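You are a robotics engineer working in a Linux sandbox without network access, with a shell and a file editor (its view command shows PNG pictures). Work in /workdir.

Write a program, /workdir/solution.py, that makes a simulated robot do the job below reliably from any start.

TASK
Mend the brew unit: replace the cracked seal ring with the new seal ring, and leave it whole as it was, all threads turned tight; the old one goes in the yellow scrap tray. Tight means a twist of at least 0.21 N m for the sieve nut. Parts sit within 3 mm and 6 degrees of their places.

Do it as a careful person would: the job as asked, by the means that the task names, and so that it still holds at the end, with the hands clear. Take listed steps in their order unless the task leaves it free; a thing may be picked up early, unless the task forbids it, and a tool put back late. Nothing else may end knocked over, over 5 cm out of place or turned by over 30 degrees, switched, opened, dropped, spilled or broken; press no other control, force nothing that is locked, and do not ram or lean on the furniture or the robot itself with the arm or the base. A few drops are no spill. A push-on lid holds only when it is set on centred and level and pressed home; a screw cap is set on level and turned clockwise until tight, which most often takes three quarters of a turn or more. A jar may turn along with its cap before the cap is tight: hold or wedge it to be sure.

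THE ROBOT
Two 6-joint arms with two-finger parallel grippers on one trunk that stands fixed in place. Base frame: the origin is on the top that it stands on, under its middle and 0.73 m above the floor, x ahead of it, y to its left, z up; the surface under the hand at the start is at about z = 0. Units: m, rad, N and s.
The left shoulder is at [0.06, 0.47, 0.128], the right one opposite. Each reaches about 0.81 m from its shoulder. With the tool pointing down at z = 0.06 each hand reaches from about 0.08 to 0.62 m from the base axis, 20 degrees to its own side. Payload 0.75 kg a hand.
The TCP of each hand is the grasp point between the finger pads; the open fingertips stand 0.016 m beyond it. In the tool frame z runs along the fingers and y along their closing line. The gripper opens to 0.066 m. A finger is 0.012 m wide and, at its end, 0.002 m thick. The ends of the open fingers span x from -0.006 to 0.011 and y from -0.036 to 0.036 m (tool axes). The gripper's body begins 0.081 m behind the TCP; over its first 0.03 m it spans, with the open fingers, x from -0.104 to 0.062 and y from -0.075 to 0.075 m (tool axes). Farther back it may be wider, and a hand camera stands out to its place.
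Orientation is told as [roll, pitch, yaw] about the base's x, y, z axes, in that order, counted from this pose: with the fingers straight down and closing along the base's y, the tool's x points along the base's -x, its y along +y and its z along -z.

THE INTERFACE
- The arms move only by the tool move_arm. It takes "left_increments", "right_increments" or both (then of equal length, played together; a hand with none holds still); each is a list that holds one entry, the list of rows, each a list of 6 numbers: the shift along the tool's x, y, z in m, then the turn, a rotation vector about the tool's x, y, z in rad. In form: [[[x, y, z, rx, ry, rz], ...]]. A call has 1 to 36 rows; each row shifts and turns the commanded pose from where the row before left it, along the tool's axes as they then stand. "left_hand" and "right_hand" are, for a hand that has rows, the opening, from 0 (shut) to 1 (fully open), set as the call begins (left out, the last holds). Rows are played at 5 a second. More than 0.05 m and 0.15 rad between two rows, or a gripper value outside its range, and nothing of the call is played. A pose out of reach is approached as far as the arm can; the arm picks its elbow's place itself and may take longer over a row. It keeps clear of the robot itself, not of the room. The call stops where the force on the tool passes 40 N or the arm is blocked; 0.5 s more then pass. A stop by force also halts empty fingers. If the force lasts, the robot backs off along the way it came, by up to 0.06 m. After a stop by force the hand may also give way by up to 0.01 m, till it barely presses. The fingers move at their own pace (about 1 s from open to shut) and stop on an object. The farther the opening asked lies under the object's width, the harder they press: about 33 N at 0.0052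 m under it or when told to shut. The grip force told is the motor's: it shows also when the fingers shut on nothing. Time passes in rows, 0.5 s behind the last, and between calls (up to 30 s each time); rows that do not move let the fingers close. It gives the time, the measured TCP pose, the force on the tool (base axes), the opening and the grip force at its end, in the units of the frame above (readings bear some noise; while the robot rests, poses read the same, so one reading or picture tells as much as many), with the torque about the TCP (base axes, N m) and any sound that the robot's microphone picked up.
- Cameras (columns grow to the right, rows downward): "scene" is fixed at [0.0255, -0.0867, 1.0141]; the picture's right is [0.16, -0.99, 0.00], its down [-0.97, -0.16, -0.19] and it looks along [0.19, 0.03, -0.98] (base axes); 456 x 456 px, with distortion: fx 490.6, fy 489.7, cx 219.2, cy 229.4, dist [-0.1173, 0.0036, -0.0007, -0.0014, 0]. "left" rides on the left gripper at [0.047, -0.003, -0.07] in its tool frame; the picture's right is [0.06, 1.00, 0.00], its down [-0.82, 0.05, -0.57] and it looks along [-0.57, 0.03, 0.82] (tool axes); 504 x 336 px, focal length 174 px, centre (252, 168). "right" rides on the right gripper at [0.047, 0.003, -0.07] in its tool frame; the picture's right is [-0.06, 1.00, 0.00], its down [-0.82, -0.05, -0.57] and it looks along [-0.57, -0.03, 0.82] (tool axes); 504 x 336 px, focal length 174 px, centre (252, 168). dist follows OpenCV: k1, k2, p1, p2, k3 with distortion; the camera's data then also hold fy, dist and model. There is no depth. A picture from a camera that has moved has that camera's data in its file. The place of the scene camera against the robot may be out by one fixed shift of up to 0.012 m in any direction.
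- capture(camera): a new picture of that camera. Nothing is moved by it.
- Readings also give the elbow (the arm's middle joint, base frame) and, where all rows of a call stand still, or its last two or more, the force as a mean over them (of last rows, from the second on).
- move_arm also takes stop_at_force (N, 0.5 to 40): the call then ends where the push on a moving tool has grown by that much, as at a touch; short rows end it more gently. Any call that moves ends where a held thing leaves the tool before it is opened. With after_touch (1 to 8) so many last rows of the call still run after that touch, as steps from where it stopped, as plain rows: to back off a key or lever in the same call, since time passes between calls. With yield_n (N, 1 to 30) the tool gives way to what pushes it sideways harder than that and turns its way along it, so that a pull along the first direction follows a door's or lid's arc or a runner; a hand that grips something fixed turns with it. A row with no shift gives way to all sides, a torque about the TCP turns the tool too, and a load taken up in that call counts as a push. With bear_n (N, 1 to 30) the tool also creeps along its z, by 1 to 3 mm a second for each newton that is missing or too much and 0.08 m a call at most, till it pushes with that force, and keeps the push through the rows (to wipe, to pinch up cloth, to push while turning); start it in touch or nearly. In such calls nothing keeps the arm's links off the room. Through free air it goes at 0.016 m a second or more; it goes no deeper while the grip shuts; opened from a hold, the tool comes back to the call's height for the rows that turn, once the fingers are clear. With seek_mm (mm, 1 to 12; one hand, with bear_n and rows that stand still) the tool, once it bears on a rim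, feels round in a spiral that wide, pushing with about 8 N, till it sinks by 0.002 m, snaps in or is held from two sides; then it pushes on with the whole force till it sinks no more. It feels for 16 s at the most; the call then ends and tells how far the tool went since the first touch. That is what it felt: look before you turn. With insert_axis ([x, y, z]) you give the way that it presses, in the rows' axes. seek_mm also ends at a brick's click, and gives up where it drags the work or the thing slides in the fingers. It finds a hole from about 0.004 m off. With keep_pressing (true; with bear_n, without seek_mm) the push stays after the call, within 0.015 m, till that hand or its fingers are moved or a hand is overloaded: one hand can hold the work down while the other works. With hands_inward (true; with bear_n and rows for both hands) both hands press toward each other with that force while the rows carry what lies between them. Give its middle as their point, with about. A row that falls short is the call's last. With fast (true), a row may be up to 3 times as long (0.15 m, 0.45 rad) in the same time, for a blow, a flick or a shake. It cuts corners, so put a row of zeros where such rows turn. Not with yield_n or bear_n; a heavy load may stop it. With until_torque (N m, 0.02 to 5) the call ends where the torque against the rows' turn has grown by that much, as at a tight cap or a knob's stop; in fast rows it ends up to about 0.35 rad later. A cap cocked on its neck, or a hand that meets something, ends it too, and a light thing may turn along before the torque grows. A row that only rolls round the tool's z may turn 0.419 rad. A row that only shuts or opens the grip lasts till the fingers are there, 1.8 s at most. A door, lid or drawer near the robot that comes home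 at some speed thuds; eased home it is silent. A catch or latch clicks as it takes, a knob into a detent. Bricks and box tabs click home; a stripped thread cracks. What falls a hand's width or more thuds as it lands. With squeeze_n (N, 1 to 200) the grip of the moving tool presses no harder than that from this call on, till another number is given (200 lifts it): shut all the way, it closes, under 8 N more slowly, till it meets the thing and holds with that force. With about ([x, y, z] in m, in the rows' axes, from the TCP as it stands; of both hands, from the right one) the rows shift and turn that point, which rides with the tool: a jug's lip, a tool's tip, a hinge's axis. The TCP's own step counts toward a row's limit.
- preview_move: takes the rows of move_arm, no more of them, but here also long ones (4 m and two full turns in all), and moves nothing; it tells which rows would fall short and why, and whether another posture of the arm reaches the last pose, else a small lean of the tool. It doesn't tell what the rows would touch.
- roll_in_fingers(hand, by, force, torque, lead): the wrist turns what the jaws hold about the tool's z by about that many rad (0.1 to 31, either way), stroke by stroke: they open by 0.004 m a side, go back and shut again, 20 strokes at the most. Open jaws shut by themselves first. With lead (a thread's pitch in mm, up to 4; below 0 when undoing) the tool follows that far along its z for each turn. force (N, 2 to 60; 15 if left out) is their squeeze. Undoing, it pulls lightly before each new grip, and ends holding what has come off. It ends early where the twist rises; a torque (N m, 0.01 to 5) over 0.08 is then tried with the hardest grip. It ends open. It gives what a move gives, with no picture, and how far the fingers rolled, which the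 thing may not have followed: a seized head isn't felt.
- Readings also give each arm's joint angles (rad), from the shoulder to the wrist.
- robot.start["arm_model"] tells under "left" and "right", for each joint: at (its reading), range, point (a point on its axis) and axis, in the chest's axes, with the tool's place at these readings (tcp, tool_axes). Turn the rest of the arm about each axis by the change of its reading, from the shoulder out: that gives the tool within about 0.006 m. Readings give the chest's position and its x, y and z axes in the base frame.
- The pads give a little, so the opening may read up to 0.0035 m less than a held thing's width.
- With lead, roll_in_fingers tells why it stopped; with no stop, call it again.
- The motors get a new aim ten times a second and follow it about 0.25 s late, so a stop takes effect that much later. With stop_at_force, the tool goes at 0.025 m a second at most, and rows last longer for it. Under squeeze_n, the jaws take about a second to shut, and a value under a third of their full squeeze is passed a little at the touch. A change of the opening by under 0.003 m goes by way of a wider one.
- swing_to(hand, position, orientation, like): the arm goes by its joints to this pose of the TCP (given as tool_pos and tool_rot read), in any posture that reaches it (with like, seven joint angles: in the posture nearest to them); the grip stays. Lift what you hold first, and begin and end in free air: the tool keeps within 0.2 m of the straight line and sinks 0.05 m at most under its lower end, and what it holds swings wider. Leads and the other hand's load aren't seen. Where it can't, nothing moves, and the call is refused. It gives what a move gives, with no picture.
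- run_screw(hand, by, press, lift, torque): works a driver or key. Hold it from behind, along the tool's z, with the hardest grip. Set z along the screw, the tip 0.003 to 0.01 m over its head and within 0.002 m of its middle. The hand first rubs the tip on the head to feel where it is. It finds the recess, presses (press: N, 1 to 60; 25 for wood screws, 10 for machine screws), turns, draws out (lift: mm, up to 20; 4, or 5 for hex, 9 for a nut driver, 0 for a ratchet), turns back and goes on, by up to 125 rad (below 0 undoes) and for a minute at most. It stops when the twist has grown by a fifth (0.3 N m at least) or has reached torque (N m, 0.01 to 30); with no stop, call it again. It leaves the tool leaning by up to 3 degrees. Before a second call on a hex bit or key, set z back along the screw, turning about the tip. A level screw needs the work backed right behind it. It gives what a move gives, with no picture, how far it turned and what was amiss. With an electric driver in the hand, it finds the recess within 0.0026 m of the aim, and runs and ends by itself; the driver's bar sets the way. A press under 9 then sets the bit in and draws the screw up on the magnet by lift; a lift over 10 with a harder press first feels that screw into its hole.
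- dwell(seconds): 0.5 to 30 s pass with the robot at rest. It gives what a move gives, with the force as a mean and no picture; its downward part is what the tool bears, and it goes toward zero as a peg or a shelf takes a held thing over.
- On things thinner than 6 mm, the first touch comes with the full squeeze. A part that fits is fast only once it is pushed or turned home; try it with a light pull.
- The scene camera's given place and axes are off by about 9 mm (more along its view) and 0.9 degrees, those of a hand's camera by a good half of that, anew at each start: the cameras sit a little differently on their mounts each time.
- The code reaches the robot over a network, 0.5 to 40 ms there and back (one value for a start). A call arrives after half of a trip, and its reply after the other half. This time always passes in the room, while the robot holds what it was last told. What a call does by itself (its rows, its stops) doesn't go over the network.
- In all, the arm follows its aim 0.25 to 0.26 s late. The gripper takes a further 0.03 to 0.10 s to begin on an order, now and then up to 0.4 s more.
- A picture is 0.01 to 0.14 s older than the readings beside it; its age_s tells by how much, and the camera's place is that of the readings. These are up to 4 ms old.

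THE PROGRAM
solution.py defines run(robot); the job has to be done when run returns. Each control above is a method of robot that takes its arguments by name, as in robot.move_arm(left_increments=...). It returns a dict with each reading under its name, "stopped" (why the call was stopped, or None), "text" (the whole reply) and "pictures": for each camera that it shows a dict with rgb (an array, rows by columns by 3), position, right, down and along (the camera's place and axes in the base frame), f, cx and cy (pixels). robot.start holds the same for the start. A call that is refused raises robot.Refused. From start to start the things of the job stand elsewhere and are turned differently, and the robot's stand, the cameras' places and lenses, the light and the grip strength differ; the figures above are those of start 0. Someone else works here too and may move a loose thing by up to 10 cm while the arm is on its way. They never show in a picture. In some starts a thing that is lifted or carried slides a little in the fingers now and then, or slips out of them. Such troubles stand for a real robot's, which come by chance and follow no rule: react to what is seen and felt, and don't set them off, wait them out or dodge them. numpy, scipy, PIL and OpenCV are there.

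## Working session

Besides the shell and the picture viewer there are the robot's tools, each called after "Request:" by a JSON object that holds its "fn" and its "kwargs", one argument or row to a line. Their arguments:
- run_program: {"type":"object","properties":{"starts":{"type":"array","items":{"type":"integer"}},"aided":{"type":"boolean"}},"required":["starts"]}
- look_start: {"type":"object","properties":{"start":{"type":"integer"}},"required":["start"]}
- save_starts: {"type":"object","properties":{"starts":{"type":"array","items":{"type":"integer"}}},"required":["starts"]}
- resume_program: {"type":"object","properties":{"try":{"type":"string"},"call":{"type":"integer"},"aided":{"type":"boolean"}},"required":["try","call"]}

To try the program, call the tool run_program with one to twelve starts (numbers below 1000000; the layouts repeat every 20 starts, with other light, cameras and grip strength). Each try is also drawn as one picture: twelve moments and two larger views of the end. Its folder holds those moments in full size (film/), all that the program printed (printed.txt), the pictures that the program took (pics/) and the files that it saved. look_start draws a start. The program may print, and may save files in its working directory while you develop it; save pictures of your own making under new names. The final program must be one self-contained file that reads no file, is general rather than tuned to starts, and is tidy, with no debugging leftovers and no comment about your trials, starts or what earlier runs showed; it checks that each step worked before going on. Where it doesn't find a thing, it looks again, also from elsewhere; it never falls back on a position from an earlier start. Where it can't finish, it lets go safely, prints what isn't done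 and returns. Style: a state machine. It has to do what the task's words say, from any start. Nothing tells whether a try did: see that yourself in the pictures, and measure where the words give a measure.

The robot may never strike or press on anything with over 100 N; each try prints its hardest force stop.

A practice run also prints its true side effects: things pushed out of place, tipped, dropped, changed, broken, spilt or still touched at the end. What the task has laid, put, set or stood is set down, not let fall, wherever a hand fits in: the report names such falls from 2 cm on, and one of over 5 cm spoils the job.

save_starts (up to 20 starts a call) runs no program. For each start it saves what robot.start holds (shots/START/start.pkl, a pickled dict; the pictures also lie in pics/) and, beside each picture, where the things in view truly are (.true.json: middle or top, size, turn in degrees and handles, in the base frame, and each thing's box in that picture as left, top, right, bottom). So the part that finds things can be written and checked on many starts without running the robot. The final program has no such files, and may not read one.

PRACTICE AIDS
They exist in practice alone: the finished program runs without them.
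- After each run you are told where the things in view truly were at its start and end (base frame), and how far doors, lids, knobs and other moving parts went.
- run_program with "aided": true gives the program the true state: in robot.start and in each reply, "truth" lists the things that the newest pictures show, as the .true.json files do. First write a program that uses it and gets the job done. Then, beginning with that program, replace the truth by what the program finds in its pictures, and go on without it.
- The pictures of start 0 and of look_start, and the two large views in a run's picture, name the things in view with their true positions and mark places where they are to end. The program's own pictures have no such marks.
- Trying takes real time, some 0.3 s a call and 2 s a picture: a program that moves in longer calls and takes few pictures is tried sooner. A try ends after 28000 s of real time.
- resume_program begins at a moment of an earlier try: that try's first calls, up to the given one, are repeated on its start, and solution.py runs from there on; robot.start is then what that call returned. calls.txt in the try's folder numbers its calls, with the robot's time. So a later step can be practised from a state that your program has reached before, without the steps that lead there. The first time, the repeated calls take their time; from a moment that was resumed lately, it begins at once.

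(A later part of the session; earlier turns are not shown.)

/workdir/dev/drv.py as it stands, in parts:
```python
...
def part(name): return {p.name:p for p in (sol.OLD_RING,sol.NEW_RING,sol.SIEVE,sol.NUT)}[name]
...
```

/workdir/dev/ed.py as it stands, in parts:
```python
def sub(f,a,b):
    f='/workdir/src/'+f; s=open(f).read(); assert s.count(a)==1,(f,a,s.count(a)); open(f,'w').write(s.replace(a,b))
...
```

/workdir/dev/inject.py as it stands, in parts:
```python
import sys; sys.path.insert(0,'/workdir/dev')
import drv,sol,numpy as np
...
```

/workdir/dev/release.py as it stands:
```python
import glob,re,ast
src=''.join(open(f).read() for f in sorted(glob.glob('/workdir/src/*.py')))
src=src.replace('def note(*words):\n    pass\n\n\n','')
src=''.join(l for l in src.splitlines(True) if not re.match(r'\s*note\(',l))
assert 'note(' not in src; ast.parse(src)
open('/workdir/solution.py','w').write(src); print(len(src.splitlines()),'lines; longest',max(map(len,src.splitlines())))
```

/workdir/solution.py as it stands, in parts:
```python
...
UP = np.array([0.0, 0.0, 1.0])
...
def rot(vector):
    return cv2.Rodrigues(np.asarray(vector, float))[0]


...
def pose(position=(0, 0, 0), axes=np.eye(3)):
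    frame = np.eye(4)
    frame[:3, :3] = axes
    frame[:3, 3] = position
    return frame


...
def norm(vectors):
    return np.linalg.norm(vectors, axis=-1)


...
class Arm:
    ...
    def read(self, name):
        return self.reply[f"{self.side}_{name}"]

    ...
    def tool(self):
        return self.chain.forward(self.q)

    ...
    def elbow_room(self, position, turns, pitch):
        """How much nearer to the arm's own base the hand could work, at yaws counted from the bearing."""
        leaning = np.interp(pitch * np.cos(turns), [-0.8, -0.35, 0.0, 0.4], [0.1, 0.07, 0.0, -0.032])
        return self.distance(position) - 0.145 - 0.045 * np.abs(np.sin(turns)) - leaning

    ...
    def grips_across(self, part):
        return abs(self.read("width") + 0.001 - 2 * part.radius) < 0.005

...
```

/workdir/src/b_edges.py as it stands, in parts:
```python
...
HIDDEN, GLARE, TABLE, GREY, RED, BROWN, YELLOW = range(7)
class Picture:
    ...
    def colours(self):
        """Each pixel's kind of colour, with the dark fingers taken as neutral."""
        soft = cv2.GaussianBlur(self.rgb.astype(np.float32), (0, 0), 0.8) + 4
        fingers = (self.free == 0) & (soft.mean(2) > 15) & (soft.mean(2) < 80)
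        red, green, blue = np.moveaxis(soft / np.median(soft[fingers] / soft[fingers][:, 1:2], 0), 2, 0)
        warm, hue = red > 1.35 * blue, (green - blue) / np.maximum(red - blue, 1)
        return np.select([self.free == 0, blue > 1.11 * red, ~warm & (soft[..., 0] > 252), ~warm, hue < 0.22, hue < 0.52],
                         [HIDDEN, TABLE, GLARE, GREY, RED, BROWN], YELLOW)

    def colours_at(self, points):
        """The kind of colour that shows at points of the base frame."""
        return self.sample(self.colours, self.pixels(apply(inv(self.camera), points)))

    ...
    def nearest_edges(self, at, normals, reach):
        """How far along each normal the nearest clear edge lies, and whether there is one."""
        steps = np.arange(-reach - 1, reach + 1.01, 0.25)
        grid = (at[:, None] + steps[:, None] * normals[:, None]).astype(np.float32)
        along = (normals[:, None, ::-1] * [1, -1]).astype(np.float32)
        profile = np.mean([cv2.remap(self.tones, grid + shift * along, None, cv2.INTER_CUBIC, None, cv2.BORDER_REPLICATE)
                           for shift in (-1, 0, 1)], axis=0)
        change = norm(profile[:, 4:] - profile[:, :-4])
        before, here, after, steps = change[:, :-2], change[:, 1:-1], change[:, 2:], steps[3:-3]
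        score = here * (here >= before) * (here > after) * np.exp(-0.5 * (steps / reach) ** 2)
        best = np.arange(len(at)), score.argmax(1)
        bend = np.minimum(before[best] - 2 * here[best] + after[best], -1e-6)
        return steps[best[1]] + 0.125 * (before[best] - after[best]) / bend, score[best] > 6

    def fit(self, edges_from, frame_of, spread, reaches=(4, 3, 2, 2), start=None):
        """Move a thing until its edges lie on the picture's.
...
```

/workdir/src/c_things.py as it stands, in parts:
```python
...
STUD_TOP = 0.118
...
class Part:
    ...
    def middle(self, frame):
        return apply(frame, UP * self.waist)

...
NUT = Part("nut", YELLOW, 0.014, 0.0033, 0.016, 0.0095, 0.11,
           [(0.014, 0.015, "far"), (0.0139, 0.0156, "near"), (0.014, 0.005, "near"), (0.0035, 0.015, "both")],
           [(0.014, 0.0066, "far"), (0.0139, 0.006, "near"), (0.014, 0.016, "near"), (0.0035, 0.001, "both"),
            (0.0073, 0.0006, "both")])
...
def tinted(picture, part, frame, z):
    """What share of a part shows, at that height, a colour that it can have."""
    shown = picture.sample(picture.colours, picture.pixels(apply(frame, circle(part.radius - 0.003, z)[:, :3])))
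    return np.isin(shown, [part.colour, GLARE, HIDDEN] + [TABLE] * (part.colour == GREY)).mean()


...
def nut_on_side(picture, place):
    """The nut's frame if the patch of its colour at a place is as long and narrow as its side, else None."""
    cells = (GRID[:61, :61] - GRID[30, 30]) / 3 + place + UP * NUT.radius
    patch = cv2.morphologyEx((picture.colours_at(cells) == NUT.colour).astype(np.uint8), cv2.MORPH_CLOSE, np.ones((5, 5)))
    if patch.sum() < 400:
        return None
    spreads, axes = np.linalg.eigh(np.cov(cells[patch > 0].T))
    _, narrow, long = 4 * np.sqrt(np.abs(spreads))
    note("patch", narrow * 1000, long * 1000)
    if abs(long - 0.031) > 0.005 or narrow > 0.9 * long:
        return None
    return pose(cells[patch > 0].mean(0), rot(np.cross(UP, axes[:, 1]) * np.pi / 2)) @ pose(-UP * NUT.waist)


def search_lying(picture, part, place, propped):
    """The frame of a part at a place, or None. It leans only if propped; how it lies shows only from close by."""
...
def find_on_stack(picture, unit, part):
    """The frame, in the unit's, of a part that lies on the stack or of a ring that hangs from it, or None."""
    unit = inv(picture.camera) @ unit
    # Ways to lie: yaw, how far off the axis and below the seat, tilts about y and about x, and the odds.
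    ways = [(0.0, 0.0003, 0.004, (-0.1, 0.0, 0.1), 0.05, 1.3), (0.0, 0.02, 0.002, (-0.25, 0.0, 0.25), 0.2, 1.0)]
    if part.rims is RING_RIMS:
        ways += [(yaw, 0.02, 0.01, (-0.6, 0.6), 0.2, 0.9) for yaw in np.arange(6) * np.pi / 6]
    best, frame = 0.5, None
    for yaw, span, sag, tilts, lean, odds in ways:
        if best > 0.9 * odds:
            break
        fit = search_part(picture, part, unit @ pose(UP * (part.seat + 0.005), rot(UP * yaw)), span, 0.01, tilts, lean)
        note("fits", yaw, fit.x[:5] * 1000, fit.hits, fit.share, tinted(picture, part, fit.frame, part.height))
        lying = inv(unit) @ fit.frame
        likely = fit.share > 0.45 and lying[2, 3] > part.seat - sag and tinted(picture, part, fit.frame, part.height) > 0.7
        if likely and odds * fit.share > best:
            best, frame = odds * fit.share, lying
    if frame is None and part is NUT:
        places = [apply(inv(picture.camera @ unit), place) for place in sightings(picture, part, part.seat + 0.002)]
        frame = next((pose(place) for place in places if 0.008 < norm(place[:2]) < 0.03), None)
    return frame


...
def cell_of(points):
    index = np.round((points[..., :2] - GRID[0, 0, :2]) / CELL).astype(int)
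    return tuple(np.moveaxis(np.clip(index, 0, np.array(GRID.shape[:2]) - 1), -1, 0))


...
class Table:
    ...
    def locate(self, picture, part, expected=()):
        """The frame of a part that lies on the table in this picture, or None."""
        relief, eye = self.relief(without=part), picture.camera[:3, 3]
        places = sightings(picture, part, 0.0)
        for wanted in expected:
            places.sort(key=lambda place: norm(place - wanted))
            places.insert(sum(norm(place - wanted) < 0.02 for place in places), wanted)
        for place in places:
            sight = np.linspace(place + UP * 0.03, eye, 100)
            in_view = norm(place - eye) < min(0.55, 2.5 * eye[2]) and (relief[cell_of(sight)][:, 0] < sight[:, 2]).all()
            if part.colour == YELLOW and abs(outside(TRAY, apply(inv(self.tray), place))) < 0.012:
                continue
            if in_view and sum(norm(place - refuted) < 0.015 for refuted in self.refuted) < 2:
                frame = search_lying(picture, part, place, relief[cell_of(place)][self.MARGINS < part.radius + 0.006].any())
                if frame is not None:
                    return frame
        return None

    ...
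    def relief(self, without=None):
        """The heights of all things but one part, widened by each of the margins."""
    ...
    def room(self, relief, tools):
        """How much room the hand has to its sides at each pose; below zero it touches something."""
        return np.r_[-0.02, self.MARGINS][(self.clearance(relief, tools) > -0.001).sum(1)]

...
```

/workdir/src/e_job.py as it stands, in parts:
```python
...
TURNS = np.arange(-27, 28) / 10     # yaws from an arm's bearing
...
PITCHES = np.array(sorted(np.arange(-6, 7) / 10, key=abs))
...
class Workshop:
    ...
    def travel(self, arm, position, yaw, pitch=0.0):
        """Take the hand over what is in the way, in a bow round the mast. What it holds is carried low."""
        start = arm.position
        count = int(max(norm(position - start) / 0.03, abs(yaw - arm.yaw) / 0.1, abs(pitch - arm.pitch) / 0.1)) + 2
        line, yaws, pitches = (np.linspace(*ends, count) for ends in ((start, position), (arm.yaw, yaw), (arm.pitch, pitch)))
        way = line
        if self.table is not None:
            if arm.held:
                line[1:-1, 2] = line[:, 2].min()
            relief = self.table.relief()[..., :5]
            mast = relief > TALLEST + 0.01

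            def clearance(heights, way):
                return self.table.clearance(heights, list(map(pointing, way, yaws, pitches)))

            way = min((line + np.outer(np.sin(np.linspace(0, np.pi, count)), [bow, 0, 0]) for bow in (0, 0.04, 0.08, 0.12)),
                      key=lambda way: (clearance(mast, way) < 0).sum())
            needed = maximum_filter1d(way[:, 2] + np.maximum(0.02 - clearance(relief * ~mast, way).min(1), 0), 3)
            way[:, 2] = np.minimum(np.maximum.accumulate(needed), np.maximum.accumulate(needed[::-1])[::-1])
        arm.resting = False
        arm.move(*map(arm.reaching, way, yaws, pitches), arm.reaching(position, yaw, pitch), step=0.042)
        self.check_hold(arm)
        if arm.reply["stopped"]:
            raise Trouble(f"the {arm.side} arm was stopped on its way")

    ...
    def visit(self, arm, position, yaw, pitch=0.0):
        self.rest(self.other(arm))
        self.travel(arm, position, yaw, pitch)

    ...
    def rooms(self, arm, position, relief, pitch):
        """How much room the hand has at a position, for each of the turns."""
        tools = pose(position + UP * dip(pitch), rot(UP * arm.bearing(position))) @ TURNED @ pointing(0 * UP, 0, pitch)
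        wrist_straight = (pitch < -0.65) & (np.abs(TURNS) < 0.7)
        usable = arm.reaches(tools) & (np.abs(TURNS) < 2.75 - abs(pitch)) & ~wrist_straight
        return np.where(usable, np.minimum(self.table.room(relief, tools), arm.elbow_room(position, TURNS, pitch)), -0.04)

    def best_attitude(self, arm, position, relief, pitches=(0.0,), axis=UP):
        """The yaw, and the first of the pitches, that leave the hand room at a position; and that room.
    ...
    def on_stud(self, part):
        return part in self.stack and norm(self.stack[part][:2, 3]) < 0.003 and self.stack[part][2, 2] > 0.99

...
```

```bash
cd /workdir; sed -n 1050,1400p solution.py
```

```text
        round_unit = apply(self.survey.unit, [[0, 0.09, 0], [0.08, 0, 0], [-0.08, 0, 0], [0, -0.16, 0]])
        for places, lookouts in (([near], [REST] + LOOKOUTS[:2]), (round_unit, LOOKOUTS[2:])):
            yield from self.overviews(places)
            for _, picture in self.tour(arms, lookouts):
                yield picture

    def find_tray(self):
        before = self.table.tray
        for picture in self.views(self.stud if before is None else before[:3, 3]):
            self.table.update(picture, [])
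            if self.table.tray is not before:
                return
        raise Lost("the tray is nowhere to be seen")

    def find(self, part):
        """Look for a part on the stack and on the table, unless its place is known."""
        if part in self.stack or part in self.table.parts or any(arm.held is part for arm in self.arms):
            return
        if norm((self.lost_at - self.stud)[:2]) < 0.04 and self.see_on_stack(part):
            return
        for picture in self.views(self.lost_at):
            self.table.update(picture, [part])
            if part in self.table.parts:
                return
        self.table.refuted, self.lost_at = [], self.stud
        raise Lost(f"the {part.name} is nowhere to be seen")

    def see_unit(self, picture):
        """The unit's frame as this picture shows it."""
        guess = inv(picture.camera) @ self.survey.unit
        fit = picture.fit(unit_edges, lambda x: guess @ twist(x), [0.002] * 3 + [0.004] * 3)
        if fit.share < 0.5:
            raise Trouble("the unit is not seen clearly")
        return picture.camera @ fit.frame

    def look_at_stack(self, back=0.0):
        self.visit(self.worker, self.stud + rot(UP * self.stack_yaw) @ [-back, 0, OVERVIEW], self.stack_yaw)
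        picture = self.worker.look()
        return picture, self.see_unit(picture)

    def see_on_stack(self, part):
        """Whether a part lies on the stack; notes how. A slanting view shows its height and tilt best."""
        self.stack.pop(part, None)
        self.lost_at = self.stud
        for back in (0.06, 0.0):
            frame = find_on_stack(*self.look_at_stack(back), part)
            if frame is not None:
                level = norm(frame[:2, 2]) < 0.15
                self.stack[part] = pose(frame[:3, 3]) if level else frame
                if level:
                    break
        return part in self.stack

    def see_in_hand(self, arm):
        """Measure how the held part lies in the fingers. Gives the picture, or None if the part is not made out."""
        part, picture = arm.held, arm.look()
        beside_fingers, picture.free = picture.free, picture.all_free()
        guess = inv(arm.mount) @ arm.hold
        fit, slid = (search_part(picture, part, guess, (0.007, 0.0005), 0.004, tilts)
                     for tilts in ([0.0], np.linspace(-0.45, 0.45, 7)))
        if abs(slid.x[4]) * part.radius > 0.0016 and slid.hits > 1.15 * fit.hits:
            fit = slid
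        if fit.share < 0.45:
            return None
        arm.hold = arm.mount @ fit.frame
        picture.free = beside_fingers
        picture.hide_part(part, fit.frame)
        return picture

    def check_hold(self, arm):
        if arm.held and not arm.grips(arm.held):
            part, arm.held, self.lost_at = arm.held, None, arm.tool[:3, 3]
            raise Trouble(f"the {part.name} is not in the hand")

    # ------------------------------------------------------------ taking and laying down

    def close_on(self, arm, part, frame):
        """Shut the fingers on a part that lies in this frame."""
        arm.grip(0)
        axis = frame[:3, 2] @ arm.tool[:3, :3]
        tilt, skew = arm.pitch - pitch_of(axis), axis[1] * (abs(axis[1]) > 0.07)
        lying = pose(part.middle(frame), rot(UP * arm.yaw) @ rot([0, tilt, 0]) @ rot([-skew, 0, 0])) @ pose(-UP * part.waist)
        arm.held, arm.hold = part, inv(arm.tool) @ lying
        arm.hold[1, 3] = 0
        arm.square = arm.grips_across(part) and norm(frame[:2, 2]) < 0.05 and (part not in self.stack or self.on_stud(part))
        self.table.parts.pop(part, None)
        self.stack.pop(part, None)
        self.check_hold(arm)

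    def take_hold(self, arm, part, frame, yaw, pitch):
        """With the fingers about a part, take it and lift it."""
        position = part.grasp_position(frame, yaw, pitch)
        for tolerance in (0.001, 0.002):
            arm.settle(pointing(position, yaw, pitch), tolerance, tries=3)
        if arm.bears() and arm.position[2] < position[2] + 0.004:
            position[2] = arm.position[2] + 0.002
            arm.move(pointing(position, yaw, pitch), in_touch=True)
        if norm(arm.position - position) > 0.003:
            raise Trouble(f"the fingers do not get down beside the {part.name}")
        self.close_on(arm, part, frame)
        arm.move(arm.reaching(position + UP * 0.03, yaw, pitch), step=0.008, in_touch=True)
        self.check_hold(arm)

    def grasp(self, arm, part, frame, yaw, pitch=0.0):
        goal = pointing(part.grasp_position(frame, yaw, pitch), yaw, pitch)
        arm.move(raised(goal, 0.014))
        arm.settle(raised(goal, 0.014), 0.002)
        arm.move(goal, step=0.005)
        self.take_hold(arm, part, frame, yaw, pitch)

    def plan_grasp(self, wanted, part):
        """The arm, yaw, pitch and room for taking a part from the table; the wanted arm if it does so with ease."""
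        frame, relief, plans = self.table.parts[part], self.table.relief(without=part), []
        position = part.grasp_position(frame, 0.0, 0.0) + UP * (self.table.floor(part) - part.foot(frame)[2])
        for arm in (wanted, self.other(wanted)):
            if arm is self.serving(position) or position[0] > arm.chain.shoulder[0]:
                plans.append((arm, *self.best_attitude(arm, position, relief, PITCHES, frame[:3, 2])))
        return max(plans, key=lambda plan: min(plan[3], 0.005) - 0.01 * max(abs(plan[2]), 0.2))

    def pick_up(self, wanted, part):
        """Look closely at a part on the table and take it, unless it does not lie as it was thought to."""
        before = self.table.parts[part]
        place = self.lost_at = part.middle(before) * [1, 1, 0]
        arm, yaw, pitch, room = self.plan_grasp(wanted, part)
        if room < 0:
            del self.table.parts[part]
            self.table.refuted.append(place)
            raise Trouble(f"there is no room for the fingers at the {part.name}")
        self.visit(arm, place + UP * HOVER, yaw, pitch)
        del self.table.parts[part]
        self.table.update(arm.look(), [part], [place])
        frame = self.table.parts.get(part)
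        if frame is None:
            self.table.refuted.append(place)
        elif norm((part.middle(frame) - place)[:2]) < min(room + 0.003, 0.02) and abs(frame[:3, 2] @ arm.tool[:3, 1]) < 0.25:
            self.table.refuted = []
            self.grasp(arm, part, frame, yaw, pitch)

    def take_off(self, part):
        _, unit = self.look_at_stack()
        frame = unit @ self.stack[part]
        self.grasp(self.worker, part, frame, self.yaw_along(frame[:3, 2]) if frame[2, 2] < 0.99 else self.stack_yaw)

    def set_down(self, arm, place, yaw, pitch):
        """Lower the held part till it stands at the place and loosen the fingers. Gives the part's frame."""
        part = arm.held
        goal = pointing(place + UP * (LOWEST_GRASP + dip(pitch)), yaw, pitch)
        goal[:3, 3] += np.maximum(place + UP * 0.0007 - part.foot(goal @ arm.hold), [-1, -1, 0])
        for height, step in ((0.008, 0.015), (0.0, 0.004)):
            arm.move(raised(goal, height), step=step)
            self.check_hold(arm)
        if norm(gap(goal, arm.tool)[:3]) > 0.012:
            self.table.refuted.append(place)
            raise Trouble(f"the {part.name} does not get down to its place")
        lying = arm.tool @ arm.hold
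        arm.let_go(2 * part.radius + 0.007)
        self.lost_at = place
        return raised(lying, place[2] - part.foot(lying)[2])

    def lay_down(self, arm, place, ground=None):
        """Lay the held part at the place, the right way up, and see where it lies. Ground is the colour to find there."""
        part = arm.held
        yaw, pitch, room = self.best_attitude(arm, place + UP * part.grasp, self.table.relief(), arm.upright + PITCHES[:7])
        if room < 0:
            raise Trouble(f"there is no room to lay down the {part.name}")
        self.visit(arm, place + UP * HOVER, yaw, pitch)
        picture = self.see_in_hand(arm)
        if picture and ground:
            shown = picture.colours_at(place + circle(0.04, 0.0)[:, :3])
            if np.isin(shown, [ground, GLARE, HIDDEN]).mean() < 0.85:
                raise Trouble(f"the place for the {part.name} is not where it was")
        self.set_down(arm, place, yaw, pitch)
        arm.move(arm.reaching(place + UP * HOVER, yaw, pitch), step=0.015, in_touch=True)
        arm.let_go()
        self.table.update(arm.look(), [part], [place])

    def turn_over(self, arm):
        """Right the held part by quarter turns: stand it on the table, swing the hand and take a new hold."""
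        part = arm.held
        spot = self.free_spot(part, [arm], self.beside_unit(arm), lambda *at: self.rooms_to_swing(*at).max())
        rooms = self.rooms_to_swing(arm, spot + UP * part.grasp, self.table.relief())
        yaw = arm.bearing(spot) + TURNS[np.argmax(rooms + np.convolve(rooms, [0.1] * 5, "same"))]
        while abs(arm.upright) > SWING + 0.2:
            sense = np.sign(arm.upright)
            standing = sense * ((abs(arm.upright) + SWING - 0.15) % (np.pi / 2) - SWING + 0.15)
            self.visit(arm, spot + UP * HOVER, yaw, standing)
            frame = self.set_down(arm, spot, yaw, standing)
            arm.let_go(2 * part.radius + 0.012)
            arm.move(*(pointing(part.grasp_position(frame, yaw, pitch) + UP * 0.002, yaw, pitch)
                       for pitch in np.linspace(standing, -sense * SWING, 18)))
            self.take_hold(arm, part, frame, yaw, -sense * SWING)

    def lay_aside(self, arm):
        if abs(arm.upright) > SWING + 0.2:
            self.turn_over(arm)
        self.lay_down(arm, self.free_spot(arm.held, [arm], self.beside_unit(arm), self.room_to_lay))

    def fetch(self, arm, part):
        """Get a part squarely into this hand from wherever it is, by way of the other hand if need be."""
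        other = self.other(arm)
        for _ in range(12):
            self.find(part)
            if arm.held is part:
                if arm.square and abs(arm.upright) < (0.05 if part is NUT else 0.25):
                    return
                self.lay_aside(arm)
            elif other.held is part:
                if abs(other.upright) > SWING + 0.2:
                    self.turn_over(other)
                between = (arm.chain.shoulder + other.chain.shoulder) / 2 * [1, 1, 0] + [0.1, 0, 0]
                self.lay_down(other, self.free_spot(part, self.arms, between, self.room_to_lay))
            elif part in self.stack:
                self.take_off(part)
            else:
                self.pick_up(arm, part)
        raise Trouble(f"the {part.name} could not be picked up")

    def park(self, part):
        """See to it that a part lies on the table."""
        self.find(part)
        if part not in self.table.parts:
            self.fetch(self.worker, part)
            self.lay_aside(self.worker)

    # ------------------------------------------------------------ building the stack

    def over_stud(self, height):
        """The pose that has the held part level on the stud's axis at that height, and the part's way there."""
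        arm = self.worker
        self.check_hold(arm)
        picture = self.see_in_hand(arm)
        if picture is None or abs(arm.upright) > (0.13 if arm.held is NUT else 0.4):
            raise Trouble(f"the {arm.held.name} lies askew in the hand")
        wanted = pose(apply(self.see_unit(picture), UP * height), rot(UP * self.stack_yaw))
        return wanted @ inv(arm.hold), gap(arm.tool @ arm.hold, wanted)

    def lower_onto_stack(self, entry, *heights):
        """Line the held part up with its underside at the entry's height, and lower it in stages."""
        arm, part = self.worker, self.worker.held
        self.visit(arm, self.stud + UP * (STUD_TOP + 0.012 + part.radius * norm(arm.hold[:2, 2]) + part.grasp), self.stack_yaw)
        for _ in range(3):
            goal, error = self.over_stud(entry)
            if norm(error[:2]) < 0.0006 and abs(error[2]) < 0.002 and norm(error[3:5]) < 0.03:
                break
            arm.move(goal, step=0.01)
            self.check_hold(arm)
            arm.settle(goal, 0.0006)
        level = entry
        for height in heights:
            for _ in range(4):
                self.check_hold(arm)
                arm.move(raised(goal, height - level), step=0.002)
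                (goal, error), level = self.over_stud(height), height
                if error[2] > -0.003 or norm(error[:2]) > 0.003:
                    break
                arm.move(raised(goal, -error[2] - 0.001))
            if norm(error[:2]) > 0.003 or error[2] < -0.004 or norm(error[3:5]) > 0.2:
                raise Trouble(f"the {part.name} does not go on")

    def check_seat(self, part):
        highest = part.seat + (0.003 if part is SIEVE else 0.002)
        if not (self.see_on_stack(part) and self.on_stud(part) and self.stack[part][2, 3] < highest):
            raise Trouble(f"the {part.name} does not sit in its place")
        self.stack[part] = pose(UP * part.seat)

    def on_stud(self, part):
        return part in self.stack and norm(self.stack[part][:2, 3]) < 0.003 and self.stack[part][2, 2] > 0.99

    def seat(self, part, *heights):
        arm = self.worker
        self.fetch(arm, part)
        self.lower_onto_stack(*heights, part.seat)
        arm.let_go()
        self.stack[part] = pose(UP * part.seat)
        arm.move(raised(arm.tool, 0.03), step=0.01)
        self.check_seat(part)


# ---------------------------------------------------------------- the job

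STROKE = 5.2                    # rad of one turn of the wrist
LEAD = 0.001 / (2 * np.pi)      # how far the nut travels for each rad
NUT_FREE = 0.116                # height of the nut's underside where the thread ends
TIGHT = 0.34                    # N m: well over what is asked, since the reading is rough
PATIENCE = 9                    # how often a state may fail


class Job(Workshop):
    """The state machine. Each state does one step, checks it and returns the next state."""

    def __init__(self, robot):
        super().__init__(robot)
        self.pictures = []
        self.scrapped = self.tight = False
        self.resume = None

    def work(self, state, mishaps):
        failures = collections.Counter()
        step_back = {self.face_unit: self.find_unit, self.measure_unit: self.find_unit,
                     self.run_nut_down: self.unscrew_nut, self.tighten_nut: self.run_nut_down}
        while state:
            try:
                state = state()
            except mishaps as mishap:
                print(f"{state.__name__}: {mishap}")
                failures[state] += 3 if isinstance(mishap, Lost) else 1
                if state == self.give_up:
                    return
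                if failures[state] >= PATIENCE:
                    self.resume = self.give_up
                elif state != self.recover:
                    self.resume = state if failures[state] % 2 else step_back.get(state, state)
                state = self.recover if failures[self.recover] < PATIENCE else self.give_up

    # ------------------------------------------------------------ getting to know the table

    def find_unit(self):
        self.survey, self.table, self.pictures = None, None, []
        for arm in self.arms:
            arm.zeros = np.zeros(6)
            self.rest(arm)
            self.pictures.append((arm, arm.joints, arm.look()))
        for lookouts in (LOOKOUTS[:2], LOOKOUTS[2:]):
            for arm, picture in self.tour(self.arms, lookouts):
                self.sight_unit(arm, picture)
            if self.survey:
                self.worker = min(self.arms, key=lambda arm: arm.distance(self.stud))
                return self.face_unit
        raise Lost("the unit is nowhere to be seen")

    def face_unit(self):
        """Let each hand see the unit, twice if it can."""
        for arm in (self.other(self.worker), self.worker):
            x, y = max(self.stud[0], LOOKOUTS[0][0]), self.stud[1] * np.sign(arm.chain.shoulder[1])
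            for back, yaw in ((0.19, -1.57), (0.13, -1.57), (0.16, -1.3), (0.16, -1.85)):
                if self.survey.count(arm) < 2:
                    self.sight_unit(*next(self.tour([arm], [(x, y + back, yaw)])))
            if not self.survey.count(arm):
                raise Trouble(f"the {arm.side} camera does not make out the unit")
        return self.measure_unit

    def sight_unit(self, arm, picture):
        self.pictures.append((arm, arm.joints, picture))
        for nut in sightings(picture, NUT, NUT.seat):
            if self.survey and norm((nut - self.stud)[:2]) > 0.1:
                continue
            yaw, turn = (self.survey.place[2], 0.25) if self.survey else (0.0, np.pi)
            fit = search_unit(picture, inv(picture.camera) @ pose(nut * [1, 1, 0], rot(UP * yaw)), turn)
            if fit.share > 0.74 and fit.hits > 120:
                unit = picture.camera @ fit.frame
                self.survey = self.survey or Survey(self.arms, [*unit[:2, 3], np.arctan2(unit[1, 0], unit[0, 0])])
```

```bash
cd /workdir; sed -n 1400,1611p solution.py; cat dev/ed.py
```

```text
                self.survey = self.survey or Survey(self.arms, [*unit[:2, 3], np.arctan2(unit[1, 0], unit[0, 0])])
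                self.survey.add(arm, fit)
                return

    def measure_unit(self):
        arm = self.worker
        for back, z, turn in ((-0.01, 0.2, -0.7), (0.03, 0.2, 0.5), (0.0, 0.17, 0.0)):
            self.visit(arm, self.stud + rot(UP * self.stack_yaw) @ [-back, 0, z], self.stack_yaw + turn)
            picture = arm.look()
            guess = inv(picture.camera) @ self.survey.unit
            fit = picture.fit(whole_unit_edges, lambda x: guess @ twist(x), [0.01] * 3 + [0.03] * 3, (8, 6, 4, 3, 2, 2))
            if fit.share > 0.65:
                self.survey.add(arm, fit)
            self.pictures.append((arm, arm.joints, picture))
        if fit.share < 0.65 or norm(fit.x[:3]) > 0.005:
            raise Trouble("the views of the unit do not agree")
        return self.map_table

    def map_table(self):
        self.table = Table(self.survey.unit, [arm.chain.shoulder for arm in self.arms])
        for arm, joints, picture in self.pictures:
            picture.camera = arm.chain.forward(joints + arm.zeros) @ arm.mount
            self.table.known |= picture.colours_at(GRID) == TABLE
        for _, _, picture in self.pictures:
            self.table.update(picture, [NEW_RING])
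        if self.table.tray is None:
            self.find_tray()
        self.find(NEW_RING)
        return self.unscrew_nut

    # ------------------------------------------------------------ taking the stack apart

    def reach_for_nut(self, yaw):
        """Set the open fingers round the nut on the stud, and give the place of its underside."""
        arm = self.worker
        _, unit = self.look_at_stack()
        place = apply(unit, UP * max(self.stack[NUT][2, 3], NUT.seat))
        arm.roll(yaw - arm.yaw)
        arm.move(pointing(place + UP * NUT.grasp, yaw), step=0.008)
        return place

    def grip_nut(self, place, yaw, squeeze):
        arm = self.worker
        if abs(yaw - arm.yaw) > 0.5:
            arm.grip(0.045)
            arm.roll(yaw - arm.yaw, rate=0.41)
        arm.settle(pointing(place + UP * NUT.grasp, yaw), 0.0012)
        arm.grip(0, squeeze)
        if not arm.grips_across(NUT):
            raise Trouble("the nut is not between the fingers")

    def leave_nut(self):
        arm = self.worker
        arm.let_go()
        arm.roll(self.stack_yaw - arm.yaw)

    def unscrew_nut(self):
        arm = self.worker
        self.tight = False
        if not (self.see_on_stack(NUT) and self.on_stud(NUT)):
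            return self.park_nut
        yaw = arm.bearing(self.stud) - STROKE / 2
        place = self.reach_for_nut(yaw)
        for _ in range(12):
            self.grip_nut(place, yaw, 200)
            arm.roll(STROKE, rate=0.41)
            place[2] += STROKE * LEAD
            if place[2] > NUT_FREE and arm.grips(NUT):
                place[2], start, before = NUT_FREE, arm.chain.forward(arm.aim), arm.tool[2, 3]
                arm.move(raised(start, 0.007), step=0.004, in_touch=True)
                if arm.tool[2, 3] > before + 0.003 and not arm.reply["stopped"]:
                    self.close_on(arm, NUT, pose(arm.position - UP * NUT.grasp))
                    arm.move(raised(start, 0.02), step=0.008, in_touch=True)
                    self.check_hold(arm)
                    return self.park_nut
                if not arm.grips(NUT):
                    raise Trouble("the nut is not between the fingers")
                arm.move(start, in_touch=True)
        raise Trouble("the nut does not come off")

    def park_nut(self):
        self.find(NUT)
        if self.on_stud(NUT):
            return self.unscrew_nut
        self.park(NUT)
        return self.park_sieve

    def park_sieve(self):
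        self.park(SIEVE)
        return self.seat_new_ring if self.scrapped else self.scrap_old_ring

    def scrap_old_ring(self):
        """Lay the cracked ring in the tray. If it slipped in, it is laid anew, provided the fingers fit round it."""
        table = self.table
        self.find(OLD_RING)
        arm = self.serving(table.tray[:3, 3])
        slipped_in = table.in_tray(OLD_RING) and not self.scrapped
        self.scrapped = table.in_tray(OLD_RING)
        if not self.scrapped or (slipped_in and self.plan_grasp(arm, OLD_RING)[3] > 0):
            self.fetch(arm, OLD_RING)
            self.find_tray()
            arm = arm if arm.distance(table.tray[:3, 3]) < REACH + 0.02 else self.serving(table.tray[:3, 3])
            self.fetch(arm, OLD_RING)
            self.lay_down(arm, table.tray[:3, 3] + UP * TRAY_FLOOR, YELLOW)
            self.find(OLD_RING)
            self.scrapped = table.in_tray(OLD_RING)
        if not self.scrapped:
            raise Trouble("the cracked ring is not in the tray")
        return self.withdraw if self.tight else self.seat_new_ring

    # ------------------------------------------------------------ putting it together

    def seat_new_ring(self):
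        self.seat(NEW_RING, 0.103)
        return self.seat_sieve

    def seat_sieve(self):
        self.seat(SIEVE, STUD_TOP + 0.003, STUD_TOP - 0.008)
        return self.start_nut

    def start_nut(self):
        arm = self.worker
        self.find(NUT)
        if not self.on_stud(NUT):
            self.fetch(arm, NUT)
            self.lower_onto_stack(STUD_TOP + 0.003, NUT_FREE - 0.001)
            arm.roll(arm.bearing(self.stud) - STROKE / 2 - arm.yaw, until_torque=0.15)
            self.leave_nut()
        return self.run_nut_down

    def run_nut_down(self):
        arm = self.worker
        if not (self.see_on_stack(NUT) and self.on_stud(NUT)):
            raise Trouble("the nut is not on the stud")
        yaw = arm.bearing(self.stud) + STROKE / 2
        place = self.reach_for_nut(yaw)
        for _ in range(12):
            self.grip_nut(place, yaw, 15)
            arm.move(raised(arm.chain.forward(arm.aim), -0.001), in_touch=True)
            arm.roll(-STROKE, 0.35 if place[2] > NUT.seat + 0.0016 else 0.15, until_torque=0.12)
            if arm.reply["stopped"]:
                break
            place[2] = max(place[2] - STROKE * LEAD, NUT.seat)
        else:
            raise Trouble("the nut does not run down")
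        self.leave_nut()
        self.check_seat(NUT)
        return self.tighten_nut

    def tighten_nut(self):
        arm = self.worker
        yaw = arm.bearing(self.stud) + 1.0
        place = self.reach_for_nut(yaw)
        arm.settle(pointing(place + UP * NUT.grasp, yaw), 0.0008)
        arm.roll(-0.3, rate=0.1)
        friction = arm.read("wrist_torque")[2]
        arm.grip(0)
        torques = [0.0]
        while min(torques[-2:]) < TIGHT and torques[-1] < TIGHT + 0.08 and len(torques) < 30 and arm.grips(NUT):
            arm.roll(-np.clip((TIGHT - torques[-1]) / 2, 0.03, 0.1))
            torques.append(arm.read("wrist_torque")[2] - friction)
        self.leave_nut()
        if max(torques) < TIGHT - 0.04:
            raise Trouble("the nut does not get tight")
        self.check_seat(NUT)
        self.tight = True
        return self.withdraw

    # ------------------------------------------------------------ ending

    def withdraw(self):
        for arm in self.arms:
            self.rest(arm)
            self.table.update(arm.look(), [OLD_RING])
        if not self.table.in_tray(OLD_RING):
            return self.scrap_old_ring
        print("The brew unit is mended.")
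        return None

    def recover(self):
        """Get the hands free and empty."""
        for arm in self.arms:
            if arm.held and not arm.grips(arm.held):
                arm.held, self.lost_at = None, arm.tool[:3, 3]
            if not arm.held and arm.read("width") > 0.003:
                arm.let_go()
            if arm.tool[2, 3] < OVERVIEW:
                arm.move(arm.reaching(arm.position + UP * 0.035, arm.yaw, arm.pitch), step=0.008)
            if arm.held:
                self.lay_aside(arm)
            else:
                arm.let_go()
        return self.resume

    def give_up(self):
        steps = {"the cracked ring is not in the tray": self.scrapped and self.table.in_tray(OLD_RING),
                 "the new ring is not fitted": self.on_stud(NEW_RING),
                 "the sieve is not in the unit": self.on_stud(SIEVE),
                 "the nut is not tightened": self.tight}
        print("Not done:", "; ".join(step for step, done in steps.items() if not done))
        for arm in self.arms:
            if arm.held:
                arm.move(raised(arm.tool, arm.held.grasp - arm.tool[2, 3]), step=0.005, stop_at_force=12)
                arm.let_go()
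        for arm in self.arms:
            self.rest(arm)
        return None


def run(robot):
    job = Job(robot)
    job.work(job.find_unit, (Trouble, robot.Refused))
def sub(f,a,b):
    f='/workdir/src/'+f; s=open(f).read(); assert s.count(a)==1,(f,a,s.count(a)); open(f,'w').write(s.replace(a,b))
def span(f,a,b,new):
    f='/workdir/src/'+f; s=open(f).read(); assert s.count(a)==1,(f,a,s.count(a)); i=s.index(a); k=s.index(b,i+1); open(f,'w').write(s[:i]+new+s[k:])
```

```bash
cd /workdir/dev; cp ../solution.py /tmp/before.py; cat > /tmp/wrap.py <<'EOF'
import sys; sys.path.insert(0,'/workdir/dev')
from ed import sub
sub('b_edges.py','''        return np.select([self.free == 0, blue > 1.11 * red, ~warm & (soft[..., 0] > 252), ~warm, hue < 0.22, hue < 0.52],
                         [HIDDEN, TABLE, GLARE, GREY, RED, BROWN], YELLOW)''',
'''        return np.select(
            [self.free == 0, blue > 1.11 * red, ~warm & (soft[..., 0] > 252), ~warm, hue < 0.22, hue < 0.52],
            [HIDDEN, TABLE, GLARE, GREY, RED, BROWN], YELLOW)''')
sub('b_edges.py','''        profile = np.mean([cv2.remap(self.tones, grid + shift * along, None, cv2.INTER_CUBIC, None, cv2.BORDER_REPLICATE)
                           for shift in (-1, 0, 1)], axis=0)''',
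'''        profile = np.mean(
            [cv2.remap(self.tones, grid + shift * along, None, cv2.INTER_CUBIC, None, cv2.BORDER_REPLICATE)
             for shift in (-1, 0, 1)], axis=0)''')
sub('c_things.py','''    patch = cv2.morphologyEx((picture.colours_at(cells) == NUT.colour).astype(np.uint8), cv2.MORPH_CLOSE, np.ones((5, 5)))''',
'''    patch = cv2.morphologyEx((picture.colours_at(cells) == NUT.colour).astype(np.uint8),
                             cv2.MORPH_CLOSE, np.ones((5, 5)))''')
sub('c_things.py','''        likely = fit.share > 0.45 and lying[2, 3] > part.seat - sag and tinted(picture, part, fit.frame, part.height) > 0.7''',
'''        likely = (fit.share > 0.45 and lying[2, 3] > part.seat - sag
                  and tinted(picture, part, fit.frame, part.height) > 0.7)''')
sub('c_things.py','''                frame = search_lying(picture, part, place, relief[cell_of(place)][self.MARGINS < part.radius + 0.006].any())''',
'''                frame = search_lying(picture, part, place,
                                     relief[cell_of(place)][self.MARGINS < part.radius + 0.006].any())''')
sub('e_job.py','''        line, yaws, pitches = (np.linspace(*ends, count) for ends in ((start, position), (arm.yaw, yaw), (arm.pitch, pitch)))''',
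'''        line, yaws, pitches = (np.linspace(*ends, count)
                               for ends in ((start, position), (arm.yaw, yaw), (arm.pitch, pitch)))''')
sub('e_job.py','''            way = min((line + np.outer(np.sin(np.linspace(0, np.pi, count)), [bow, 0, 0]) for bow in (0, 0.04, 0.08, 0.12)),''',
'''            way = min((line + np.outer(np.sin(np.linspace(0, np.pi, count)), [bow, 0, 0])
                       for bow in (0, 0.04, 0.08, 0.12)),''')
sub('e_job.py','''        return np.where(usable, np.minimum(self.table.room(relief, tools), arm.elbow_room(position, TURNS, pitch)), -0.04)''',
'''        return np.where(
            usable, np.minimum(self.table.room(relief, tools), arm.elbow_room(position, TURNS, pitch)), -0.04)''')
sub('e_job.py','''        lying = pose(part.middle(frame), rot(UP * arm.yaw) @ rot([0, tilt, 0]) @ rot([-skew, 0, 0])) @ pose(-UP * part.waist)''',
'''        lying = (pose(part.middle(frame), rot(UP * arm.yaw) @ rot([0, tilt, 0]) @ rot([-skew, 0, 0]))
                 @ pose(-UP * part.waist))''')
sub('e_job.py','''        arm.square = arm.grips_across(part) and norm(frame[:2, 2]) < 0.05 and (part not in self.stack or self.on_stud(part))''',
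'''        arm.square = (arm.grips_across(part) and norm(frame[:2, 2]) < 0.05
                      and (part not in self.stack or self.on_stud(part)))''')
sub('e_job.py','''        elif norm((part.middle(frame) - place)[:2]) < min(room + 0.003, 0.02) and abs(frame[:3, 2] @ arm.tool[:3, 1]) < 0.25:''',
'''        elif (norm((part.middle(frame) - place)[:2]) < min(room + 0.003, 0.02)
              and abs(frame[:3, 2] @ arm.tool[:3, 1]) < 0.25):''')
sub('e_job.py','''"""Lay the held part at the place, the right way up, and see where it lies. Ground is the colour to find there."""''',
'''"""Lay the held part at the place, right way up, and see where it lies. Ground is the colour to find there."""''')
sub('e_job.py','''        self.visit(arm, self.stud + UP * (STUD_TOP + 0.012 + part.radius * norm(arm.hold[:2, 2]) + part.grasp), self.stack_yaw)''',
'''        self.visit(arm, self.stud + UP * (STUD_TOP + 0.012 + part.radius * norm(arm.hold[:2, 2]) + part.grasp),
                   self.stack_yaw)''')
EOF
python3 /tmp/wrap.py && python3 release.py && python3 - <<'EOF'
import ast,difflib
a,b=(ast.unparse(ast.parse(open(f).read())).splitlines() for f in ('/tmp/before.py','/workdir/solution.py'))
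print('\n'.join(l for l in difflib.unified_diff(a,b,n=0)))
EOF
grep -nE "open\(|truth|pickle|import " /workdir/solution.py; rm -rf keep/src_045; cp -r ../src keep/src_045
```

```text
1623 lines; longest 123
--- 

+++ 

@@ -1093 +1093 @@

-        """Lay the held part at the place, the right way up, and see where it lies. Ground is the colour to find there."""
+        """Lay the held part at the place, right way up, and see where it lies. Ground is the colour to find there."""
9:import collections
10:import functools
11:import itertools
13:import cv2
14:import numpy as np
15:from scipy.ndimage import maximum_filter1d
16:from scipy.optimize import least_squares
17:from scipy.spatial.transform import Rotation
```

```bash
cd /workdir/dev; awk 'length>120{print FNR": "$0}' ../solution.py; python3 - <<'EOF'
import sys; sys.path.insert(0,'/workdir/dev')
from ed import sub
sub('e_job.py','''        yaw, pitch, room = self.best_attitude(arm, place + UP * part.grasp, self.table.relief(), arm.upright + PITCHES[:7])''',
'''        yaw, pitch, room = self.best_attitude(
            arm, place + UP * part.grasp, self.table.relief(), arm.upright + PITCHES[:7])''')
EOF
python3 release.py; python3 - <<'EOF'
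import ast,difflib
a,b=(ast.unparse(ast.parse(open(f).read())).splitlines() for f in ('/tmp/before.py','/workdir/solution.py'))
print(len(list(difflib.unified_diff(a,b,n=0))),'diff lines (docstring only = 5)')
EOF
rm -rf keep/src_045; cp -r ../src keep/src_045; md5sum ../solution.py
```

```text
1223:         yaw, pitch, room = self.best_attitude(arm, place + UP * part.grasp, self.table.relief(), arm.upright + PITCHES[:7])
1624 lines; longest 120
5 diff lines (docstring only = 5)
2ae6b014186b632dc4c1f10250aabcdf  ../solution.py
```

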